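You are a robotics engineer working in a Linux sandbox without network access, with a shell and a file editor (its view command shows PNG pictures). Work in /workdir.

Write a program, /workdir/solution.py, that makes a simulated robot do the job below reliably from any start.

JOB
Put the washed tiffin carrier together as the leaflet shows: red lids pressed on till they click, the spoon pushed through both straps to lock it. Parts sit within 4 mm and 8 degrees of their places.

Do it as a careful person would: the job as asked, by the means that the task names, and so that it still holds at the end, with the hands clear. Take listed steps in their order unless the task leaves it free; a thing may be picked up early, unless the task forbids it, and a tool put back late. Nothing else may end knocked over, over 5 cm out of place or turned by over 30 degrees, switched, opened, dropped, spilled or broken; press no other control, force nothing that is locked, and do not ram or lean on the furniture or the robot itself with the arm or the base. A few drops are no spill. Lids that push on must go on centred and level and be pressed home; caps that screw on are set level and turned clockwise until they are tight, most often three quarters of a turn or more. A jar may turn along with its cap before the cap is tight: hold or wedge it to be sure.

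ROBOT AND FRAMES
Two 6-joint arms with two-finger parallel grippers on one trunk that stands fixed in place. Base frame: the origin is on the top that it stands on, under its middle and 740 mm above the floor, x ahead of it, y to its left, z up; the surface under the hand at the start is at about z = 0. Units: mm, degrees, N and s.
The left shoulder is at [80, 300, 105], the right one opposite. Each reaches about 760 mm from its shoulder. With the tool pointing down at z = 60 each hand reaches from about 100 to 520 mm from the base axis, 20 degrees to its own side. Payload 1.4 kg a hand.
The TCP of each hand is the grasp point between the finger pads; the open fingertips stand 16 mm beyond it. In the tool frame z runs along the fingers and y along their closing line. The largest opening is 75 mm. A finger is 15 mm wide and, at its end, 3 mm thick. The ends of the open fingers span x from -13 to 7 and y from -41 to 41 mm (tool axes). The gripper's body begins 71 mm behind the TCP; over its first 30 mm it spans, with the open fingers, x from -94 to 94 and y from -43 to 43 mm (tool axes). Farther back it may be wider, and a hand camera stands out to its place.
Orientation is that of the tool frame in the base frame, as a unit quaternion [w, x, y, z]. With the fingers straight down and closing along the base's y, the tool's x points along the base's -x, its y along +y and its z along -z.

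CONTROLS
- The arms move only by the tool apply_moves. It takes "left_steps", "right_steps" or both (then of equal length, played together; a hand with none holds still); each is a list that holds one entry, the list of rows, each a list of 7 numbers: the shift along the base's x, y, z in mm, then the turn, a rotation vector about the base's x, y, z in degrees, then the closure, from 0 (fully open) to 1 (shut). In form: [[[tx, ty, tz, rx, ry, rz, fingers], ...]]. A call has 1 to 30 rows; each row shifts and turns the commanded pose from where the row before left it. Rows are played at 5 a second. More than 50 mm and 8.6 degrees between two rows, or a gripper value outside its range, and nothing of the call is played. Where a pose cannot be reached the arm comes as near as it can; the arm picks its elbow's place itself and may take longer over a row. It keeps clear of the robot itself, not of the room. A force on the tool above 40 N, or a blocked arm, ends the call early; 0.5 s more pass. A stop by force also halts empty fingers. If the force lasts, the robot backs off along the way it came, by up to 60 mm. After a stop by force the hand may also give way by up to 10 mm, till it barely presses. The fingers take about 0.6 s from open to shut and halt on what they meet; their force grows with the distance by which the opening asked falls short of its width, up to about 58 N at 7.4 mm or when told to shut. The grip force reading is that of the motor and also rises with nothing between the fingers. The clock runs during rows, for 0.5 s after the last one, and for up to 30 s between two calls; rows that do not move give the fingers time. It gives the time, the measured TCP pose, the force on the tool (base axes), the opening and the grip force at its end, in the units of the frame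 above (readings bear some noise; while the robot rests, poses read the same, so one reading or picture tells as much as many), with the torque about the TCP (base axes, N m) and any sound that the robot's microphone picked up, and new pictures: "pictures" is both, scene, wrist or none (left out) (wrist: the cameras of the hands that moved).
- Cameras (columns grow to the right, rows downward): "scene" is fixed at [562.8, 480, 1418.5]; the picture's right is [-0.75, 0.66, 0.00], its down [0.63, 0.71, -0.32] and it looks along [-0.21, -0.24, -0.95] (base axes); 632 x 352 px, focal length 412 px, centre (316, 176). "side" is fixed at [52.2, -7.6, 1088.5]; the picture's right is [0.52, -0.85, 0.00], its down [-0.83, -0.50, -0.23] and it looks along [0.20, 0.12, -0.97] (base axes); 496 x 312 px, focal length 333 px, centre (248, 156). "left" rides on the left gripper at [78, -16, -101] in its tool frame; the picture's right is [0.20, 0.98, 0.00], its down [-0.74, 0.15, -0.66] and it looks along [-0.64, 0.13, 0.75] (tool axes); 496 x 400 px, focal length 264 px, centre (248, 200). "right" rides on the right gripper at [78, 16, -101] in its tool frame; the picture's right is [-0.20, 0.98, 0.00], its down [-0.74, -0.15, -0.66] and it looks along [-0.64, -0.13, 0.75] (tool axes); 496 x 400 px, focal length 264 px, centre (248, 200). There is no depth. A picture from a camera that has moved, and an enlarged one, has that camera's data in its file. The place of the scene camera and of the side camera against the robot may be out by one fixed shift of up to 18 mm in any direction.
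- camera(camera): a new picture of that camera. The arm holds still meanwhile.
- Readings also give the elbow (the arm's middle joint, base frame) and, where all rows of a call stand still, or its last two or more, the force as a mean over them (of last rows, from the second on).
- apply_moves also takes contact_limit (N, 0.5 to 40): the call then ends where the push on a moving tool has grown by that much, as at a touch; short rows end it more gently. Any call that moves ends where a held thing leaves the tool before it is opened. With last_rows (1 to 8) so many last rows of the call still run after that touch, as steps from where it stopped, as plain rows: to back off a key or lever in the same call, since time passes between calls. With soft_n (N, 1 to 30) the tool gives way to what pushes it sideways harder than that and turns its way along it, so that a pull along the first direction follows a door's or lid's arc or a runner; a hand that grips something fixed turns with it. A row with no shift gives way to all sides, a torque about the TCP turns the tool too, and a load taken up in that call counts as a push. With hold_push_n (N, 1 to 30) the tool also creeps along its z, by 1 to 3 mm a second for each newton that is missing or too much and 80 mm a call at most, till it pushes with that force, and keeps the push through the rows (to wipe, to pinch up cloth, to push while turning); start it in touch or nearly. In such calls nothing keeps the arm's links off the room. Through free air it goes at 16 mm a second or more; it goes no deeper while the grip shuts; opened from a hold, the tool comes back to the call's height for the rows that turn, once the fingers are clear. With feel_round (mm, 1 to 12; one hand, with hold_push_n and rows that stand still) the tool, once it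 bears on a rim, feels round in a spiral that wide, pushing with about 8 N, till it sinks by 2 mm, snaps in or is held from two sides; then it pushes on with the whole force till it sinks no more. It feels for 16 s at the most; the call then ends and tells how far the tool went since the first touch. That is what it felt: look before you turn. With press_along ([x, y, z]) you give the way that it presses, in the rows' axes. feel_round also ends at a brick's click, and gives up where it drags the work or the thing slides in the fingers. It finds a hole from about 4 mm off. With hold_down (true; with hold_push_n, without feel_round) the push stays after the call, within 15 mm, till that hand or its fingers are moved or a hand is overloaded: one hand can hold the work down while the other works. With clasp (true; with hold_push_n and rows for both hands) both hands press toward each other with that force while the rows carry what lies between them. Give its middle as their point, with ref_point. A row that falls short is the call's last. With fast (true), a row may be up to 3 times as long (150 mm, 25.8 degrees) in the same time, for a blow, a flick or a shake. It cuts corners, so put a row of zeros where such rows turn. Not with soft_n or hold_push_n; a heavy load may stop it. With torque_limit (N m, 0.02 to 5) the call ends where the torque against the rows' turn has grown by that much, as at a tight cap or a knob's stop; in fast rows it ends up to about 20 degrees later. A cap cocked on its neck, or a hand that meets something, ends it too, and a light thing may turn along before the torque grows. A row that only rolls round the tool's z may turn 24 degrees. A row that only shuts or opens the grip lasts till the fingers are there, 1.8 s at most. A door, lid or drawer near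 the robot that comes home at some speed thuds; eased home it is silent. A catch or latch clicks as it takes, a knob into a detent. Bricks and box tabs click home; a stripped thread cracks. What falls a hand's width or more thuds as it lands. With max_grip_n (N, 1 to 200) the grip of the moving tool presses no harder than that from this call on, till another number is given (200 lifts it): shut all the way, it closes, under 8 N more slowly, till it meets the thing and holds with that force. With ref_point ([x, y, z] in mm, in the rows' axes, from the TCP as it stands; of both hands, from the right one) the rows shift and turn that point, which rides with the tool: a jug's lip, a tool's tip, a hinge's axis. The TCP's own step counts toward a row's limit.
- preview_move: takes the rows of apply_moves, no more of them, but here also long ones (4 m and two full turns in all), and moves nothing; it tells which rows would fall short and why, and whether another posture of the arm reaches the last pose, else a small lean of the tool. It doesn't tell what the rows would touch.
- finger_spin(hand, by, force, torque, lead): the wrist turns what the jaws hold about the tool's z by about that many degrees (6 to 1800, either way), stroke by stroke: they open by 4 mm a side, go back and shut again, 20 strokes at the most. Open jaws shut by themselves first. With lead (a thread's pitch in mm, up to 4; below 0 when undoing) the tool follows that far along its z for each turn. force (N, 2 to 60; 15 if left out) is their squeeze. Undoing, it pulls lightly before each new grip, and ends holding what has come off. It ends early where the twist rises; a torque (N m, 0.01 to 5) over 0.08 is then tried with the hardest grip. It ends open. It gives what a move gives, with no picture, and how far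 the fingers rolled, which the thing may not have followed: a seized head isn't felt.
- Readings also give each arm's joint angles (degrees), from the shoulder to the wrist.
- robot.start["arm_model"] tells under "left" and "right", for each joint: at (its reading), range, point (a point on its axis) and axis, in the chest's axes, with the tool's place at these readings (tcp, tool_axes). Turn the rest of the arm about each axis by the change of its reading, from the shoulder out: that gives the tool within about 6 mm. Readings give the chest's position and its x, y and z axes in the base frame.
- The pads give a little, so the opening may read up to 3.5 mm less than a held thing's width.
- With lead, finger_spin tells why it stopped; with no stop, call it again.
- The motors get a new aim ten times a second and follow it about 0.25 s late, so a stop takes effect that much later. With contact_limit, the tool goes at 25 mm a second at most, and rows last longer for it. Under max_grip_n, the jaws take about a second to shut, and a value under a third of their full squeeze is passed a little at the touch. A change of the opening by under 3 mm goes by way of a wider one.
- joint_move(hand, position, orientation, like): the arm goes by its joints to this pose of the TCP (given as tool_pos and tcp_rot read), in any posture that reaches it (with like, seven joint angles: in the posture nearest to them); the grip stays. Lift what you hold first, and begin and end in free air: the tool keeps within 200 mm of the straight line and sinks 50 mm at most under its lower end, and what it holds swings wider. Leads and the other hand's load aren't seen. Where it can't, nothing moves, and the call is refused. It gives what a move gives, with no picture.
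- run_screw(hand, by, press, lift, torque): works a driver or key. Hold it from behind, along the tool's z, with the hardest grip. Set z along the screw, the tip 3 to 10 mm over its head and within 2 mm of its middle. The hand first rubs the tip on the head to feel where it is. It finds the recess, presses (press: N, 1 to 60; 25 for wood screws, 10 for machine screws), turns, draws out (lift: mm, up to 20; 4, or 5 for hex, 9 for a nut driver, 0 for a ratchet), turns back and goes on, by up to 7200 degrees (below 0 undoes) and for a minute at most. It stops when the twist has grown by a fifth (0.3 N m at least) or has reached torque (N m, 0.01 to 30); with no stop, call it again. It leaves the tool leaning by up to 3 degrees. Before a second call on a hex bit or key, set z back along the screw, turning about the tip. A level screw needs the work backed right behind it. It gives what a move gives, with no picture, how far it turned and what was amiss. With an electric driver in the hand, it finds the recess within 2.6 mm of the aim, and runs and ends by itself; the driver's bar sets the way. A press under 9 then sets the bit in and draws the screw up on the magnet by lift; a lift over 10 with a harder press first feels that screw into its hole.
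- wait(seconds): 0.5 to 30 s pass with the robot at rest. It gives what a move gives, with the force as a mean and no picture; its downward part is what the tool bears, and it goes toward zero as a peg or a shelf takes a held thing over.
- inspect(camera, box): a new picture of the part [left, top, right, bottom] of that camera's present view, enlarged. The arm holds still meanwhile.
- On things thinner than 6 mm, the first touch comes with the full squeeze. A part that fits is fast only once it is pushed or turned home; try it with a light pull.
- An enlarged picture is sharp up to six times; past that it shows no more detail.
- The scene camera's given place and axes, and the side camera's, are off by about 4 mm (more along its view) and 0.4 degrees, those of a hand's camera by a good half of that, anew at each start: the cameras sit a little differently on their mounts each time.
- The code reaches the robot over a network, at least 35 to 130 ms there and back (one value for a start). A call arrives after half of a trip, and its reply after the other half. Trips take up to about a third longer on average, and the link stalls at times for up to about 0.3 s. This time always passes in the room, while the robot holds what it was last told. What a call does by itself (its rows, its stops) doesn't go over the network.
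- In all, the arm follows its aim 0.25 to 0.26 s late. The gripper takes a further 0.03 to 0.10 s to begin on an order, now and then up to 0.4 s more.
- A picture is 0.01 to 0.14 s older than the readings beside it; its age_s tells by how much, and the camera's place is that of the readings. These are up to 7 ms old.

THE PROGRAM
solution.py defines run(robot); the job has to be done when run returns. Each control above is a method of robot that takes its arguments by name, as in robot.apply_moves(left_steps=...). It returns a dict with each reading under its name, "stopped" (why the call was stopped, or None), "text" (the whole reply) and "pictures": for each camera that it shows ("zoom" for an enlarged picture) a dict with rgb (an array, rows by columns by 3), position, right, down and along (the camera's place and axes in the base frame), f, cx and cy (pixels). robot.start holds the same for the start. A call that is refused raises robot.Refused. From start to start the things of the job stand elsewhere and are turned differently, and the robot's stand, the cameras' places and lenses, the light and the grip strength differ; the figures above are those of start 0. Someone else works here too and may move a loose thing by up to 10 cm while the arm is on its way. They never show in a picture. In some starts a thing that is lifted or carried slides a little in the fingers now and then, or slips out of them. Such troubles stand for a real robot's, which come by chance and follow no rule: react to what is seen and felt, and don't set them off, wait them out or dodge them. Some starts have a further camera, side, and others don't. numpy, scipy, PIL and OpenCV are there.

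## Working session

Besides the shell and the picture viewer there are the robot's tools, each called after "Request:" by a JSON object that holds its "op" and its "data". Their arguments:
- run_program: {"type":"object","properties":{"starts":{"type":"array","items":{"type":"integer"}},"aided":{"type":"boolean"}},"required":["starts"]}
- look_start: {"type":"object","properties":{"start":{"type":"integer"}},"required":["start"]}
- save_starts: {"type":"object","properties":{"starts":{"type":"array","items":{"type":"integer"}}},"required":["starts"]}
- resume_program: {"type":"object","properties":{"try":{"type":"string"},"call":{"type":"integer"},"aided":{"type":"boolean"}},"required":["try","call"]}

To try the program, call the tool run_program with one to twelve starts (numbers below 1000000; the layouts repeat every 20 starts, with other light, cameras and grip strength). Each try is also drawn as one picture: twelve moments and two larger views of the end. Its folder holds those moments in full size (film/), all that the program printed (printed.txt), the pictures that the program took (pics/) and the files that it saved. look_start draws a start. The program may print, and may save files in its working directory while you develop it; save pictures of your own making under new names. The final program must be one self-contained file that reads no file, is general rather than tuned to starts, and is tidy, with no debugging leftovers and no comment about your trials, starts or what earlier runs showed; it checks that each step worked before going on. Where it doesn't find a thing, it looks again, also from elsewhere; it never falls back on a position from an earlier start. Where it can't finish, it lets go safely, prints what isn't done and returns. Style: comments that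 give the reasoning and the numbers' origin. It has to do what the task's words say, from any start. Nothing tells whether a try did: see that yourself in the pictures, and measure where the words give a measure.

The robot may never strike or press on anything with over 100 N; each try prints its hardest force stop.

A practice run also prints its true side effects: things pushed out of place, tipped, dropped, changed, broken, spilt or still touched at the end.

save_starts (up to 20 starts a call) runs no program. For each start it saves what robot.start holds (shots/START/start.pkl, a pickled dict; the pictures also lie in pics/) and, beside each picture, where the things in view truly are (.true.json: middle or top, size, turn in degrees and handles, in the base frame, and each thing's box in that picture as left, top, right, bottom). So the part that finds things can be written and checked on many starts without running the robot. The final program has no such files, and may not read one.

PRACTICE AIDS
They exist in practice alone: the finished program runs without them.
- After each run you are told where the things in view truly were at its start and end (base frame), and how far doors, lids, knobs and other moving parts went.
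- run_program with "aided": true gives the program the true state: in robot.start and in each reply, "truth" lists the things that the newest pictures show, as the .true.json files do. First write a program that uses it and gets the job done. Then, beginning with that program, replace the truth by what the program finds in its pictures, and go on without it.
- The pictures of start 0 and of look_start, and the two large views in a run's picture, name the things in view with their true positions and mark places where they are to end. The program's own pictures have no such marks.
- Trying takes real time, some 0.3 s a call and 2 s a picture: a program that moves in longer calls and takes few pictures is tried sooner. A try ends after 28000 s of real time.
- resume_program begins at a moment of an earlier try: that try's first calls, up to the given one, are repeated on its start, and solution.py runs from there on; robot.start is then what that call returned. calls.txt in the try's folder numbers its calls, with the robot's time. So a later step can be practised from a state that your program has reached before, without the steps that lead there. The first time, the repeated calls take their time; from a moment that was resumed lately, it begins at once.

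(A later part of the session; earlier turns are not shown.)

```bash
cd /workdir && ls && wc -l src/*.py
```

```text
__pycache__
an.py
build.sh
cal1.py
cal2.py
cal3.py
e1.py
e2.py
e3.py
e4.py
e5.py
e6.py
e7.py
e8.py
explib.py
feas.py
k0.py
kin.py
meas.py
mont.py
pics
runs
shots
solution.py
src
start0
tmp
vt.py
  159 src/a_geometry.py
  200 src/b_shapes0.py
  191 src/b_shapes1.py
  205 src/c_vision.py
   70 src/d_kinds.py
  150 src/d_planning0.py
  160 src/d_tracking.py
   67 src/e_arm.py
  225 src/f_cell.py
   51 src/z_debug.py
 1478 total
```

```bash
cd /workdir && cat src/a_geometry.py src/b_shapes0.py
```

```text
import functools
import itertools

import cv2
import numpy as np
from scipy.spatial import ConvexHull
from scipy.spatial.transform import Rotation

# ======================================================================================
# Poses (4 x 4 matrices) and the arms' kinematics
# ======================================================================================


def rotation(vector):
    return Rotation.from_rotvec(np.radians(vector)).as_matrix()


def rotation_vector(matrix):
    return np.degrees(Rotation.from_matrix(matrix[..., :3, :3]).as_rotvec())


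def pose(place=(0, 0, 0), turn=(0, 0, 0)):
    """A pose from a place and a rotation vector (or a rotation matrix)."""
    result = np.eye(4)
    result[:3, :3] = turn if np.ndim(turn) == 2 else rotation(turn)
    result[:3, 3] = place
    return result


def upright(x, y, z, yaw=0.0):
    return pose((x, y, z), (0, 0, yaw))


def shifted(frame, shift):
    """The pose moved along the axes of the frame that it is given in."""
    result = frame.copy()
    result[..., :3, 3] += shift
    return result


def nudged(frame, step):
    """The pose after a small step (shift, rotation vector) in its own axes."""
    return frame @ pose(step[:3], step[3:])


def step_between(a, b):
    """The step that nudges pose a into pose b."""
    relative = inverse(a) @ b
    return np.concatenate([relative[:3, 3], rotation_vector(relative)])


def inverse(frame):
    return np.linalg.inv(frame)


def carry(frame, points):
    """Points given in the axes of a pose (or of a stack of poses), in the outer axes."""
    points = np.asarray(points, float)
    if frame.ndim == 2:
        return points @ frame[:3, :3].T + frame[:3, 3]
    return points @ np.swapaxes(frame[..., :3, :3], -1, -2) + frame[..., None, :3, 3]


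def yaw_of(frame):
    return np.degrees(np.arctan2(frame[1, 0], frame[0, 0]))


def lean_of(frame):
    return np.degrees(np.arccos(np.clip(frame[2, 2], -1, 1)))


def wrapped(angle, period=360.0):
    return (angle + period / 2) % period - period / 2


def unit(vectors):
    vectors = np.asarray(vectors, float)
    return vectors / (np.linalg.norm(vectors, axis=-1, keepdims=True) + 1e-12)


def norm(vectors):
    return np.sqrt(np.einsum("...i,...i", vectors, vectors))


SIDE = {"left": 1, "right": -1}
# The arm's measures, read off robot.start["arm_model"] (mm and degrees).
SHOULDER_OFFSET, UPPER_ARM, FOREARM, WRIST_LINK = 20.0, 264.0, 252.2, 74.0
ELBOW_STRAIGHT = 13.76  # the elbow's reading when upper arm and forearm are in line
TCP_FROM_WRIST = np.array([44.1, 0.0, 166.3])  # in the tool's axes, from where joints 5 and 6 cross
JOINT_LOW = np.array([-148, -88, ELBOW_STRAIGHT + 8, -88, 2, -118.0])
JOINT_HIGH = np.array([173, 118, 175, 88, 178, 118.0])
UP = np.array([0.0, 0.0, 1.0])


def arm_foot(side):
    """The point of joint 1's axis at the shoulder's height."""
    return np.array([60.0, 300.0 * side, 105.0])


def arm_points(side, joints):
    """Shoulder, elbow, joint 4, wrist centre and the tool's pose for joint angles (or a stack)."""
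    q = np.radians(np.moveaxis(np.asarray(joints, float), -1, 0))[..., None]
    out = np.cos(q[0]) * [1, 0, 0] + np.sin(-side * q[0]) * [0, 1, 0]
    across = np.cross(UP, out)

    def pitched(angle):
        return np.sin(angle) * out + np.cos(angle) * UP

    link, swing, roll = pitched(q[1] + q[2] + q[3]), side * (q[4] - np.pi / 2), -side * q[5]
    shoulder = arm_foot(side) + SHOULDER_OFFSET * out
    elbow = shoulder + UPPER_ARM * pitched(q[1])
    knuckle = elbow + FOREARM * pitched(q[1] + q[2] - np.radians(ELBOW_STRAIGHT))
    wrist = knuckle + WRIST_LINK * link
    z = np.cos(swing) * link + np.sin(swing) * across
    unrolled = np.cross(across, link)
    x = np.cos(roll) * unrolled + np.sin(roll) * np.cross(z, unrolled)
    tool = np.zeros(z.shape[:-1] + (4, 4))
    tool[..., :3, :3] = np.stack([x, np.cross(z, x), z], axis=-1)
    tool[..., :3, 3] = wrist + tool[..., :3, :3] @ TCP_FROM_WRIST
    tool[..., 3, 3] = 1
    return shoulder, elbow, knuckle, wrist, tool


def tool_pose(side, joints):
    return arm_points(side, joints)[4]


def joints_for(side, tool):
    """The elbow-up joint angles for a tool pose (or a stack); NaN where it is too far."""
    wrist = tool[..., :3, 3] - tool[..., :3, :3] @ TCP_FROM_WRIST - arm_foot(side)
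    out = unit(wrist * [1, 1, 0])
    across = np.cross(UP, out)
    x, z = tool[..., :3, 0], tool[..., :3, 2]
    swing = np.arcsin(np.clip((z * across).sum(-1), -1, 1))
    pitch = np.arctan2((z * out).sum(-1), z[..., 2]) % (2 * np.pi)
    reach = (wrist * out).sum(-1) - SHOULDER_OFFSET - WRIST_LINK * np.sin(pitch)
    rise = wrist[..., 2] - WRIST_LINK * np.cos(pitch)
    cosine = (reach ** 2 + rise ** 2 - UPPER_ARM ** 2 - FOREARM ** 2) / (2 * UPPER_ARM * FOREARM)
    bend = np.where(np.abs(cosine) <= 1, np.arccos(np.clip(cosine, -1, 1)), np.nan)
    q2 = np.arctan2(reach, rise) - np.arctan2(FOREARM * np.sin(bend), UPPER_ARM + FOREARM * np.cos(bend))
    q3 = bend + np.radians(ELBOW_STRAIGHT)
    unrolled = np.cross(across, np.sin(pitch)[..., None] * out + np.cos(pitch)[..., None] * UP)
    roll = np.arctan2((x * np.cross(z, unrolled)).sum(-1), (x * unrolled).sum(-1))
    heading = np.arctan2(out[..., 1], out[..., 0])
    return np.degrees(np.stack([-side * heading, q2, q3, pitch - q2 - q3, np.pi / 2 + side * swing, -side * roll], -1))


def joint_room(joints):
    """Degrees left to the nearest joint limit; below zero where a pose is out of reach."""
    return np.nan_to_num(np.minimum(joints - JOINT_LOW, JOINT_HIGH - joints).min(axis=-1), nan=-99)


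def hand_turn(heading, tilt):
    """The tool's pose at the origin with a level closing line.

    `heading` is the compass direction from the camera to the fingers; a positive `tilt` points the
    fingers that way, which lowers the camera.
    """
    return pose(turn=rotation((0, 0, heading)) @ rotation((0, 180 - tilt, 0)))

# ======================================================================================
# Solids and shapes: what hides things, what a hand may bump into, which edges a part shows
# ======================================================================================


def corners(xs, ys, zs):
    return np.array(list(itertools.product(xs, ys, zs)), float)


def bounds_of(points, margin=0.0):
    return np.array([points.min(axis=0) - margin, points.max(axis=0) + margin])


def segment_gap(points, a, b):
    """Distance from points to the line from a to b."""
    share = ((points - a) * (b - a)).sum(-1) / (((b - a) ** 2).sum(-1) + 1e-9)
    return norm(points - a - np.clip(share, 0, 1)[..., None] * (b - a))


class Tube:
    """A thin upright wall, closed below if it has a floor and above if it has a roof."""

    def __init__(self, radius, low, high, floor=False, roof=False, at=(0, 0)):
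        self.radius, self.low, self.high, self.at = radius, low, high, np.array([*at, 0.0])
        self.levels = [level for level, closed in ((low, floor), (high, roof)) if closed]
        self.bounds = np.array([[-radius, -radius, low], [radius, radius, high]]) + self.at

    def distance(self, points):
        out, z = np.hypot(points[:, 0] - self.at[0], points[:, 1] - self.at[1]) - self.radius, points[:, 2]
        gap = np.hypot(out, z - np.clip(z, self.low, self.high))
        for level in self.levels:
            gap = np.minimum(gap, np.hypot(np.maximum(out, 0), z - level))
        return gap

    def hides(self, points, eye):
        start = points - self.at
        ray = unit(eye - points)
        a = (ray[:, :2] ** 2).sum(1) + 1e-9
        b = (start[:, :2] * ray[:, :2]).sum(1)
        square = b * b - a * ((start[:, :2] ** 2).sum(1) - self.radius ** 2)
        hidden = np.zeros(len(points), bool)
        length = norm(eye - points)
        for sign in (-1, 1):
            reach = (-b + sign * np.sqrt(np.maximum(square, 0))) / a
            level = start[:, 2] + reach * ray[:, 2]
            hidden |= (square > 0) & (reach > 0.3) & (reach < length) & (level > self.low) & (level < self.high)
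        for level in self.levels:
            reach = (level - start[:, 2]) / np.where(np.abs(ray[:, 2]) < 1e-6, 1e-6, ray[:, 2])
            spot = start[:, :2] + reach[:, None] * ray[:, :2]
            hidden |= (reach > 0.3) & (reach < length) & (norm(spot) < self.radius)
        return hidden


class Hull:
    """The convex solid round some corner points, grown by a margin."""

    def __init__(self, points, margin=0.0):
        planes = np.unique(ConvexHull(points).equations.round(6), axis=0)
        self.normals, self.offsets = planes[:, :3], planes[:, 3] - margin
        self.bounds = bounds_of(np.asarray(points, float), margin)

    def distance(self, points):
        """Below zero inside. Outside, the farthest face and the bounds each give a safe estimate."""
        faces = (self.normals @ points.T + self.offsets[:, None]).max(axis=0)
        return np.where(faces > 0, np.maximum(faces, norm(points - np.clip(points, *self.bounds))), faces)

    def hides(self, points, eye):
        near = points @ self.normals.T + self.offsets
        far = eye @ self.normals.T + self.offsets
        share = near / np.where(np.abs(near - far) < 1e-9, 1e-9, near - far)
        enter = np.where(near > far, share, -np.inf).max(axis=1)
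        leave = np.where(near <= far, share, np.inf).min(axis=1)
        return np.maximum(enter, 0) < np.minimum(leave, 1)


class Rod:
    """A round bar with rounded ends."""

    def __init__(self, a, b, radius):
        self.a, self.b, self.radius = np.array(a, float), np.array(b, float), radius
        self.bounds = bounds_of(np.array([self.a, self.b]), radius)

    def distance(self, points):
        return segment_gap(points, self.a, self.b) - self.radius

    def hides(self, points, eye):
        ray, axis, start = unit(eye - points), self.b - self.a, points - self.a
        square = axis - ray * (ray @ axis)[:, None]  # the part of the axis that lies across the ray
        share = np.clip((start * square).sum(1) / ((square ** 2).sum(1) + 1e-9), 0, 1)
        return segment_gap(self.a + share[:, None] * axis, points + 0.1 * self.radius * ray, eye) < self.radius


class Placed:
    """A solid that stands at a pose."""

    def __init__(self, solid, frame):
        self.inner, self.frame, self.back = solid, frame, inverse(frame)
        self.bounds = bounds_of(carry(frame, corners(*solid.bounds.T)))

    def distance(self, points):
        return self.inner.distance(carry(self.back, points))

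    def hides(self, points, eye):
        return self.inner.hides(carry(self.back, points), carry(self.back, eye))


class Shape:
    """Edge points with their tangents and labels, and the solids of a part, in its own axes."""

    def __init__(self, *solids):
        self.points, self.tangents = np.zeros((0, 3)), np.zeros((0, 3))
        self.labels = np.zeros(0, "U8")
        self.solids, self.flanks = list(solids), []

    def _add(self, points, tangents, label):
        self.points = np.vstack([self.points, points])
        self.tangents = np.vstack([self.tangents, tangents])
        self.labels = np.append(self.labels, [label] * len(points))
        return self

    def circle(self, radius, z, label, at=(0, 0), spacing=3.0):
        angle = np.linspace(0, 2 * np.pi, int(2 * np.pi * radius / spacing), endpoint=False)
        ring = np.stack([np.cos(angle), np.sin(angle), 0 * angle], axis=1)
        return self._add(ring * radius + [*at, z], np.cross(UP, ring), label)

    def line(self, *ends, label, spacing=3.0):
        for a, b in zip(np.array(ends, float), np.array(ends[1:], float)):
            count = max(1, round(norm(b - a) / spacing))
            share = (np.arange(count)[:, None] + 0.5) / count
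            self._add(a + share * (b - a), np.tile(unit(b - a), (count, 1)), label)
        return self

    def block(self, xs, ys, zs, label, spacing=3.0, shortest=4.0):
        """A box with those of its edges that are long enough to be seen as lines."""
        for a, b in itertools.combinations(corners(xs, ys, zs), 2):
            if (a != b).sum() == 1 and norm(b - a) >= shortest:
                self.line(a, b, label=label, spacing=spacing)
        return self.box(xs, ys, zs)

    def box(self, xs, ys, zs):
        """A solid box, a trifle small so that it doesn't hide the edges that lie on it."""
        return self.solid(Hull(corners(xs, ys, zs), -0.15))

    def flank(self, a, b, radius, label, spacing=3.0):
        """The two outlines of a round bar from a to b; where they lie depends on the eye."""
        self.flanks.append((np.array(a, float), np.array(b, float), radius, label, spacing))
        return self

    def solid(self, *solids):
        self.solids += solids
        return self

    def include(self, other, frame=np.eye(4)):
        """Take in the edges and solids of another shape that stands at this pose."""
        self.points = np.vstack([self.points, carry(frame, other.points)])
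        self.tangents = np.vstack([self.tangents, other.tangents @ frame[:3, :3].T])
        self.labels = np.append(self.labels, other.labels)
        self.flanks += [(carry(frame, a), carry(frame, b), *rest) for a, b, *rest in other.flanks]
        return self.solid(Placed(other, frame)) if other.solids else self

    def bounds(self):
        return bounds_of(np.vstack([solid.bounds for solid in self.solids]))

    def distance(self, points):
        return functools.reduce(np.minimum, (solid.distance(points) for solid in self.solids))

    def hides(self, points, eye):
        hidden = np.zeros(len(points), bool)
        for solid in self.solids:
            hidden[~hidden] = solid.hides(points[~hidden], eye)
        return hidden

    def edges_seen_from(self, eye):
        seen = Shape()._add(self.points, self.tangents, "")
        seen.labels = self.labels
        for a, b, radius, label, spacing in self.flanks:
            axis = unit(b - a)
            toward = (eye - a) - axis * ((eye - a) @ axis)
            share = radius / max(norm(toward), 1.01 * radius)
            for side in (-1, 1):
                out = radius * (share * unit(toward) + side * np.sqrt(1 - share ** 2) * np.cross(axis, unit(toward)))
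                seen.line(a + out, b + out, label=label, spacing=spacing)
        keep = ~self.hides(seen.points, eye)
        return seen.points[keep], seen.tangents[keep], seen.labels[keep]


def balls_round(solid, slack):
    """Balls (x, y, z, radius) that cover a solid and stand out of it by about `slack`."""
    axes = [np.linspace(low, high, int((high - low) / slack * 1.5) + 2) for low, high in solid.bounds.T]
    grid = np.stack(np.meshgrid(*axes), axis=-1).reshape(-1, 3)
    depth = -solid.distance(grid)
    order = np.argsort(-depth)[:(depth > -slack / 3).sum()]
    grid, depth, balls = grid[order], depth[order], []
    while len(grid):
        balls.append([*grid[0], depth[0] + slack])
        left = norm(grid - grid[0]) > depth[0] + 1.4 * slack
        grid, depth = grid[left], depth[left]
    return np.array(balls)
```

```bash
cd /workdir && cat src/b_shapes1.py src/c_vision.py
```

```text
# ======================================================================================
# The parts, the room and the hand. All measures are in mm and were taken from close-up
# pictures. A part's origin is the middle of its foot, and its x runs along the strap line.
# ======================================================================================

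BOTH = (-1, 1)
STRAP_IN, STRAP_OUT, STRAP_TOP = 65.3, 68.0, 184.0
WINDOW_LOW, WINDOW_HIGH = 167.0, 173.0
TIN_RADIUS, TIN_INSIDE = 60.0, 57.4
TIN_FOOT, TIN_FLOOR = 5.0, 2.5  # the narrow foot that nests in the tier below; the floor's level
WELL_TIN, DEEP_TIN = 48.0, 57.0  # heights
WELL = 29.5  # the two wells lie this far to either side of the strap line
POT_HEIGHT, POT_LID_HEIGHT, POT_LID_SKIRT = 30.0, 10.5, 7.0
DIVIDER_HEIGHT = 28.0
TRAY_FLOOR, TRAY_RIM, SPOON_REST = 4.0, 10.0, 10.0


def frame_shape():
    shape = Shape(Tube(59.9, 0, 7.5), Tube(58.6, 3.8, 7.5, floor=True))
    shape.circle(60.3, 7.7, "ring").circle(58.3, 7.7, "ring").circle(60.3, 0, "ring")
    for end in BOTH:
        xs = (end * STRAP_IN, end * STRAP_OUT)
        for x in xs:
            shape.line((x, -10, 4), (x, -10, 176), (x, -5, STRAP_TOP), (x, 5, STRAP_TOP), (x, 10, 176), (x, 10, 4),
                       label="strap")
            shape.line(*[(x, y, z) for y, z in ((-6, WINDOW_LOW), (6, WINDOW_LOW), (6, WINDOW_HIGH),
                                                (-6, WINDOW_HIGH), (-6, WINDOW_LOW))], label="window", spacing=1.5)
        shape.box(xs, (-10, 10), (0, WINDOW_LOW)).box(xs, (-10, -6), (166, 174)).box(xs, (6, 10), (166, 174))
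        tip = np.vstack([corners(xs, (-10, 10), (WINDOW_HIGH, 176)), corners(xs, (-5, 5), [STRAP_TOP])])
        shape.solid(Hull(tip, -0.15))
    return shape


def tin_shape(height):
    """A tin with a pair of prongs on either side, which ride down the straps."""
    shape = Shape(Tube(TIN_RADIUS - 0.4, TIN_FOOT + 0.2, height - 0.15, floor=False),
                  Tube(TIN_INSIDE + 0.3, TIN_FLOOR - 0.5, height - 0.15, floor=True))
    shape.circle(TIN_RADIUS, height, "rim").circle(TIN_INSIDE, height, "rim")
    shape.circle(55.2, TIN_FLOOR, "floor", spacing=6).circle(TIN_RADIUS, TIN_FOOT, "wall", spacing=6)
    shape.flank((0, 0, TIN_FOOT + 1), (0, 0, height - 1), TIN_RADIUS, "wall")
    for end, side in itertools.product(BOTH, BOTH):
        shape.block((end * 58.7, end * 73), (side * 12.3, side * 14.7), (height - 14, height - 6), "prong", 2)
    return shape


def well_tin_shape():
    shape = tin_shape(WELL_TIN)
    for side in BOTH:
        shape.circle(24.7, 5.5, "inner", (0, side * WELL), 4).circle(26.5, 5.5, "inner", (0, side * WELL), 4)
    return shape


def deep_tin_shape():
    shape = tin_shape(DEEP_TIN)
    for yaw, mouth in ((0, 45), (90, 39.5), (180, 45), (270, 39.5)):
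        groove = Shape()
        for side in BOTH:
            groove.block((mouth, 57), (side * 2.2, side * 4.2), (TIN_FLOOR, 30), "inner")
        shape.include(groove, upright(0, 0, 0, yaw))
    return shape


def pot_shape():
    shape = Shape(Tube(22.1, 1.7, POT_HEIGHT - 0.2, floor=True))
    shape.circle(22.5, POT_HEIGHT, "rim", spacing=2).circle(21.3, POT_HEIGHT, "rim", spacing=2)
    return shape.circle(22.5, 1.5, "wall").flank((0, 0, 2), (0, 0, POT_HEIGHT - 1), 22.5, "wall", 2)


def pot_lid_shape():
    shape = Shape(Tube(25.6, 0.1, POT_LID_HEIGHT - 0.2, roof=True))
    shape.circle(26, POT_LID_HEIGHT, "rim", spacing=2).circle(26, 0, "rim", spacing=2)
    return shape.flank((0, 0, 1), (0, 0, POT_LID_HEIGHT - 1), 26, "wall", 2)


def lid_shape(radius, low, high, knob, knob_low, knob_high, top):
    """A disc with a knob, whose upright side runs from knob_low to knob_high."""
    shape = Shape(Tube(radius - 0.3, low + 0.1, high - 0.2, roof=True), Tube(knob - 0.3, high, knob_high - 0.1, roof=True),
                  Tube(knob - 1.6, high, top - 0.1, roof=True))
    shape.circle(radius, high, "rim").circle(radius, low, "rim")
    shape.circle(knob, knob_low, "knob", spacing=1.5).circle(knob, knob_high, "knob", spacing=1.5)
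    return shape.flank((0, 0, knob_low), (0, 0, knob_high), knob, "knob", 1.5)


def divider_shape(length, notch_up):
    half, top = length / 2, DIVIDER_HEIGHT
    open_edge, shut_edge = (top, 0) if notch_up else (0, top)
    outline = [(-half, shut_edge), (half, shut_edge), (half, open_edge), (2.1, open_edge), (2.1, top / 2),
               (-2.1, top / 2), (-2.1, open_edge), (-half, open_edge), (-half, shut_edge)]
    shape = Shape().box((-half, half), (-1.5, 1.5), (shut_edge, top / 2))
    for side in BOTH:
        shape.line(*[(x, side * 1.5, z) for x, z in outline], label="rim", spacing=2)
        shape.box((side * 2.1, side * half), (-1.5, 1.5), (0, top))
    return shape


def handle_shape():
    shape = Shape(Placed(Tube(7.7, -49, 49, floor=True, roof=True), pose((0, 0, 48), (0, 90, 0))))
    shape.flank((-49, 0, 48), (49, 0, 48), 8, "bar").block((-75.5, 75.5), (-16, 16), (0, 4), "plate", shortest=5)
    for end in BOTH:
        slot = [(63.7, -11.3), (70, -11.3), (70, 11.3), (63.7, 11.3), (63.7, -11.3)]
        shape.line(*[(end * x, y, 4) for x, y in slot], label="slot", spacing=2)
        shape.include(Shape().circle(8, 0, "bar", spacing=2), pose((end * 49, 0, 48), (0, 90, 0)))
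        for side in BOTH:
            leg = [(end * 50, side * 13, 4), (end * 50, side * 13, 19), (end * 44, side * 2, 44)]
            for a, b in zip(leg, leg[1:]):
                shape.flank(a, b, 2, "leg", 5).solid(Rod(a, b, 1.6))
    return shape


SPOON_TIP, SPOON_BOWL = -100.5, 80.5


def spoon_shape():
    """The spoon's x runs from its tip to its bowl, and z = 0 is the underside of its shaft."""
    shape, edge = Shape(), [(SPOON_TIP, 0), (SPOON_TIP, 2), (-96.5, 4.5), (15, 4.5), (61, 3)]
    for side, z in itertools.product(BOTH, (0, 3)):
        shape.line(*[(x, side * y, z) for x, y in edge], label="shaft", spacing=3)
    shape.solid(Hull([(x, side * y, z) for x, y in edge for side in BOTH for z in (0, 3)], -0.15))
    angle = np.linspace(0, 2 * np.pi, 37)
    ring = np.stack([SPOON_BOWL + 20 * np.cos(angle), 13.5 * np.sin(angle), 0 * angle], axis=1)
    return shape.line(*ring, label="bowl").solid(Hull(np.vstack([ring[::3], ring[::3] * (1, 0.5, 1) + 3 * UP,
                                                                 ring[::3] * (1, 0.5, 1) - 3 * UP]), -0.5))


def finger_shape(side):
    """One finger, with y = 0 at its pad: a flat fin that is straight on the camera's side."""
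    sections = [(16, -5, 3), (-14, -34, 8), (-37, -62, 17.5), (-44, -94, 20.5), (-56, -94, 25.5), (-72, -94, 25.5)]
    rings = [corners((7, far), (0, side * thickness), [z]) for z, far, thickness in sections]
    return Shape(*[Hull(np.vstack(rings[a:b])) for a, b in ((0, 2), (1, 3), (2, 6))])


def finger_edges(opening, side):
    """What a hand's own camera sees of its fingers; the two differ a little at their roots."""
    shape = Shape()
    outer = {-1: [(6, 25.3, -55.9), (6.1, 25.2, -64)], 1: [(5.6, 23.6, -50.8), (4.6, 24.6, -71)]}
    inner = [(5, 0, 12.9), (-5.1, 0, 12.8), (-20, 0.2, -4), (-36.7, 1.4, -22), (-49.4, 2.3, -36)]
    for finger in BOTH:
        for edge in ([(6, 0, 12.9), (6, 2.7, 12.9), (6.2, 7.5, -14.1)] + outer[finger], inner):
            shape.line(*[(x, side * finger * (opening / 2 + y), z) for x, y, z in edge], label="finger")
    return shape


def camera_mount(side):
    """The hand camera's pose in the tool's axes, as the robot's description gives it."""
    axes = [[0.2031 * side, -0.7384, -0.6431], [0.9792, 0.1534 * side, 0.133 * side], [0, -0.6567, 0.7542]]
    return pose((78, -16.3 * side, -101), Rotation.from_matrix(axes).as_matrix())


RAIL = Hull(corners((-94, 12), (-43, 43), (-86, -66)))


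def palm_shape(side):
    """The rail, the motors and the camera on its stalk."""
    camera = (84, -16 * side, -110)
    shape = Shape(RAIL).box((-94, -73), (-30, 30), (-100, -82))
    return shape.solid(Rod((-44, 0, -110), (-44, 0, -166), 35), Rod((-20, 0, -114), camera, 6), Rod(camera, camera, 17))


# The work corner, from the middle of the leaflet's foot: the trays' outer edges (x and y), the
# leaflet (A3, leaning back by 25 degrees) and the three walls.
TRAYS = (((-345, -15), (-480, -90)), ((-350, -10), (90, 430)))
LEAFLET = np.array([(0, -210, 0), (0, 210, 0), (125, 210, 268), (125, -210, 268)], float)
WALL_AHEAD, WALL_ASIDE = 200.0, 600.0


def room_shape():
    far = 2000
    shape = Shape(Hull(np.vstack([LEAFLET, LEAFLET * (1, 1, 0) + (10, 0, 0)])))
    shape.line(*LEAFLET, LEAFLET[0], label="leaflet", spacing=12)
    shape.box((-far, far), (-far, far), (-100, 0)).box((WALL_AHEAD, far), (-far, far), (0, far))
    for side in BOTH:
        shape.box((-far, far), (side * WALL_ASIDE, side * far), (0, far))
    for (x0, x1), (y0, y1) in TRAYS:
        shape.box((x0, x1), (y0, y1), (0, TRAY_FLOOR))
        for x, y in ((x0, y0), (x1, y1)):
            shape.line((x, y0 + 20, TRAY_RIM), (x, y1 - 20, TRAY_RIM), label="tray", spacing=12)
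            shape.line((x0 + 20, y, TRAY_RIM), (x1 - 20, y, TRAY_RIM), label="tray", spacing=12)
        for xs, ys in (((x0, x0 + 4), (y0, y1)), ((x1 - 4, x1), (y0, y1)), ((x0, x1), (y0, y0 + 4)),
                       ((x0, x1), (y1 - 4, y1))):
            shape.box(xs, ys, (0, TRAY_RIM))
    return shape


def stand_solids():
    """The robot's camera pole and the arms' feet, in the base frame."""
    solids = [Tube(52, 0, 40, roof=True), Rod((0, 0, 0), (0, 0, 1100), 30)]
    for side in BOTH:
        solids += [Hull(corners((24, 96), (side * 200, side * 400), (0, 20))),
                   Tube(45, 0, 60, roof=True, at=(60, side * 300))]
    return solids

# ======================================================================================
# Pictures, and fitting a part's edges to them
# ======================================================================================


class Picture:
    """One picture with its lens data; `frame` is the camera's pose as the robot reads it."""

    BINS = 12  # edge directions told apart in the coarse search

    def __init__(self, data):
        self.rgb = np.ascontiguousarray(data["rgb"])
        self.height, self.width = self.rgb.shape[:2]
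        self.f = float(data["f"])
        self.centre = np.array([data["cx"], data["cy"]]) - 0.5  # pixel middles are at n + 0.5
        axes = np.stack([data["right"], data["down"], data["along"]], axis=1)
        self.frame = pose(data["position"], Rotation.from_matrix(axes).as_matrix())
        self._slopes = None
        self._nearness = {}

    def pixels(self, points):
        """Where points, given in the camera's axes, show."""
        return self.centre + self.f * points[..., :2] / np.maximum(points[..., 2:], 1.0)

    def inside(self, pixels, border=3):
        return ((pixels >= border) & (pixels < np.array([self.width, self.height]) - border)).all(-1)

    @staticmethod
    def sample(image, pixels):
        flat = pixels.reshape(-1, pixels.shape[-2], 2).astype(np.float32)
        values = cv2.remap(image, flat, None, cv2.INTER_LINEAR, borderMode=cv2.BORDER_REPLICATE)
        return values.reshape(pixels.shape[:-1] + image.shape[2:])

    @property
    def slopes(self):
        """Colour slopes along columns and rows, in units of the picture's own grain."""
        if self._slopes is None:
            # The root evens out the contrast of edges in dark and in bright places.
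            smooth = cv2.GaussianBlur(np.sqrt(self.rgb.astype(np.float32) + 8), (0, 0), 0.8)
            dx = cv2.Scharr(smooth, -1, 1, 0) / 32
            dy = cv2.Scharr(smooth, -1, 0, 1) / 32
            grain = np.percentile(norm(dx[::3, ::3]) + norm(dy[::3, ::3]), 35) / 2
            scale = 1 / np.clip(grain, 0.035, 0.08)
            self._slopes = dx * scale, dy * scale
        return self._slopes

    def nearness(self, reach):
        """For each edge direction, a map that is 1 on such edges and fades over `reach` pixels."""
        if "distance" not in self._nearness:
            dx, dy = self.slopes
            xx, yy, xy = (dx * dx).sum(2), (dy * dy).sum(2), (dx * dy).sum(2)
            angle = 0.5 * np.arctan2(2 * xy, xx - yy)
            strength = np.sqrt(np.hypot(xx - yy, 2 * xy))
            edges = cv2.Canny((strength * np.cos(angle) * 20).astype(np.int16),
                              (strength * np.sin(angle) * 20).astype(np.int16), 45, 90, L2gradient=True) > 0
            maps = []
            for k in range(self.BINS):
                alike = np.abs(wrapped(np.degrees(angle) - 180 * k / self.BINS, 180)) < 16
                maps.append(cv2.distanceTransform((~(edges & alike)).astype(np.uint8), cv2.DIST_L2, 3))
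            self._nearness["distance"] = np.minimum(np.stack(maps), 1e3)
        if reach not in self._nearness:
            self._nearness[reach] = 1 / (1 + (self._nearness["distance"] / reach) ** 2)
        return self._nearness[reach]


class Outline:
    """The edge points of a shape that a camera can see, as they fall in a picture."""

    def __init__(self, picture, shape, in_camera, blockers=()):
        eye = inverse(in_camera)[:3, 3]
        points, tangents, labels = shape.edges_seen_from(eye)
        seen = carry(in_camera, points)
        keep = picture.inside(picture.pixels(seen)) & (seen[:, 2] > 20)
        for solid, solid_in_camera in blockers:
            back = inverse(solid_in_camera)
            keep[keep] = ~solid.hides(carry(back, seen[keep]), back[:3, 3])
        points, seen, self.labels = points[keep], seen[keep], labels[keep]
        self.count = len(points)
        self.pixels = picture.pixels(seen)
        # How a point's pixel moves when the point moves along the shape's own axes.
        lens = np.zeros((self.count, 2, 3))
        lens[:, 0, 0] = lens[:, 1, 1] = 1
        lens[:, :, 2] = -seen[:, :2] / seen[:, 2:]
        lens = (lens * (picture.f / seen[:, 2])[:, None, None]) @ in_camera[:3, :3]
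        along = unit(np.einsum("nij,nj->ni", lens, tangents[keep]))
        self.normals = np.stack([-along[:, 1], along[:, 0]], axis=1)
        swing = np.radians(np.cross(np.eye(3)[None], points[:, None]))
        self.motion = np.concatenate([lens, lens @ np.swapaxes(swing, 1, 2)], axis=2)
        self.across = np.einsum("ni,nij->nj", self.normals, self.motion)
        self.points = points

    def bins(self):
        angle = np.degrees(np.arctan2(self.normals[:, 1], self.normals[:, 0]))
        return np.round(angle * Picture.BINS / 180).astype(int) % Picture.BINS

    def edges_nearby(self, picture, reach):
        """Across each point: the offsets (pixels) of the picture's edges and how clear they are."""
        offsets = np.arange(-reach, reach + 0.25, 0.5)
        spots = self.pixels[:, None] + offsets[None, :, None] * self.normals[:, None]
        nx, ny = self.normals[:, None, :1], self.normals[:, None, 1:]
        along = np.stack([-self.normals[:, 1], self.normals[:, 0]], axis=1)[:, None]
        dx, dy = (sum(picture.sample(slope, spots + k * along) for k in (-1.5, 0, 1.5)) / 3
                  for slope in picture.slopes)
        across, sideways = norm(dx * nx + dy * ny), norm(dy * nx - dx * ny)
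        before, here, after = across[:, :-2], across[:, 1:-1], across[:, 2:]
        peak = (here > before) & (here >= after) & (here > 2 * sideways[:, 1:-1]) & (here > 1.6)
        vertex = 0.25 * (before - after) / np.minimum(before - 2 * here + after, -1e-6)
        return offsets[1:-1] + np.clip(vertex, -0.5, 0.5), peak * here ** 2 / (here ** 2 + 16)


class Fit:
    """A shape's pose in a camera's axes, how sure it is, and how much of the outline backs it."""

    def __init__(self, in_camera, information, matched, labels):
        self.in_camera, self.information = in_camera, information
        self.matched, self.labels = matched, labels
        self.count = len(matched)
        self.support = float(matched.mean()) if self.count else 0.0

    def support_of(self, label):
        chosen = self.labels == label
        return float(self.matched[chosen].mean()) if chosen.sum() >= 4 else 0.0


def search_pose(picture, shape, guess, covariance, blockers=(), keep=4):
    """The few poses within the uncertainty of a guess whose outlines lie best on the edges.

    A swarm of poses is drawn from the uncertainty and scored on blurred edge maps; the best
    breed the next, narrower swarm, which is scored on sharper maps.
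    """
    outline = Outline(picture, shape, guess, blockers)
    if outline.count < 12:
        return []
    chosen = np.linspace(0, outline.count - 1, min(outline.count, 140)).astype(int)
    points, bins = outline.points[chosen].astype(np.float32), outline.bins()[chosen]
    values, vectors = np.linalg.eigh(covariance)
    root = vectors * np.sqrt(np.maximum(values, 1e-12))
    effect = outline.across[chosen] @ root  # pixels across the edges for each sigma
    gains, ways = np.linalg.eigh(effect.T @ effect / len(chosen))
    gains = np.sqrt(np.maximum(gains, 1e-9))
    rng = np.random.default_rng(0)

    def scores(swarm, reach):
        steps = swarm @ root.T
        frames = np.zeros((len(swarm), 4, 4), np.float32)
        frames[:, :3, :3], frames[:, :3, 3], frames[:, 3, 3] = rotation(steps[:, 3:]), steps[:, :3], 1
        pixels = np.rint(picture.pixels(carry(guess @ frames, points))).astype(int)
        near = picture.nearness(reach)[bins, np.clip(pixels[..., 1], 0, picture.height - 1),
                                       np.clip(pixels[..., 0], 0, picture.width - 1)]
        return near.mean(axis=1) - 0.004 * (swarm ** 2).sum(axis=1)

    def best_apart(swarm, score, spacing, count):
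        spots, picked = swarm @ ways * gains, []
        score = score.copy()
        while len(picked) < count and np.isfinite(score).any():
            picked.append(int(np.argmax(score)))
            score[norm(spots - spots[picked[-1]]) < spacing] = -np.inf
        return swarm[picked]

    reaches = [r for r in (10, 5, 2.5) if r < gains.max() / 1.5] + [1.2]
    swarm = rng.normal(size=(3000, 6)) * 1.3
    swarm[0] = 0
    for reach in reaches:
        for share in (1.0, 0.5):
            parents = best_apart(swarm, scores(swarm, reach), share * reach, 16)
            spread = np.minimum(0.6 * share * reach / gains, 0.7)
            swarm = np.repeat(parents, 50, axis=0)
            swarm += (rng.normal(size=swarm.shape) * spread) @ ways.T * (np.arange(len(swarm)) % 50 > 0)[:, None]
    return [nudged(guess, root @ best) for best in best_apart(swarm, scores(swarm, 1.2), 1.5, keep)]


def refine_pose(picture, shape, start, guess, covariance, blockers=()):
    """Least squares on the distances between outline and edges; far or faint edges count less."""
    prior = np.linalg.inv(covariance)
    current, fit = start, None
    for sigma in (2.0, 1.2, 0.8):
        outline = Outline(picture, shape, current, blockers)
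        if outline.count < 12:
            return None
        offsets, clarity = outline.edges_nearby(picture, 3 * sigma + 1)
        away, step = step_between(guess, current), np.zeros(6)
        for _ in range(4):
            misfit = offsets - (outline.across @ step)[:, None]
            likely = clarity * np.exp(-0.5 * (misfit / sigma) ** 2)
            likely /= likely.sum(axis=1, keepdims=True) + 0.12
            # Neighbouring points share their errors: some 40 of them are independent, each to 0.5 pixel.
            weight = min(1.0, 40 / outline.count) / 0.5 ** 2
            information = weight * (outline.across.T * likely.sum(axis=1)) @ outline.across
            pull = weight * outline.across.T @ (likely * offsets).sum(axis=1)
            step = np.linalg.solve(information + prior, pull - prior @ away)
        current = nudged(current, step)
        misfit = offsets - (outline.across @ step)[:, None]
        matched = np.minimum((clarity * np.exp(-0.5 * (misfit / 1.0) ** 2)).max(axis=1) / 0.6, 1)
        fit = Fit(current, information, matched, outline.labels)
    fit.surprise = float(step_between(guess, current) @ prior @ step_between(guess, current))
    fit.score = fit.support - 0.004 * fit.surprise
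    return fit


def fit_pose(picture, shape, guess, covariance, blockers=()):
    """The best fit of a shape near a guess of its pose in the camera's axes, or None."""
    starts = search_pose(picture, shape, guess, covariance, blockers)
    fits = [refine_pose(picture, shape, start, guess, covariance, blockers) for start in starts]
    return max((fit for fit in fits if fit), key=lambda fit: fit.score, default=None)
```

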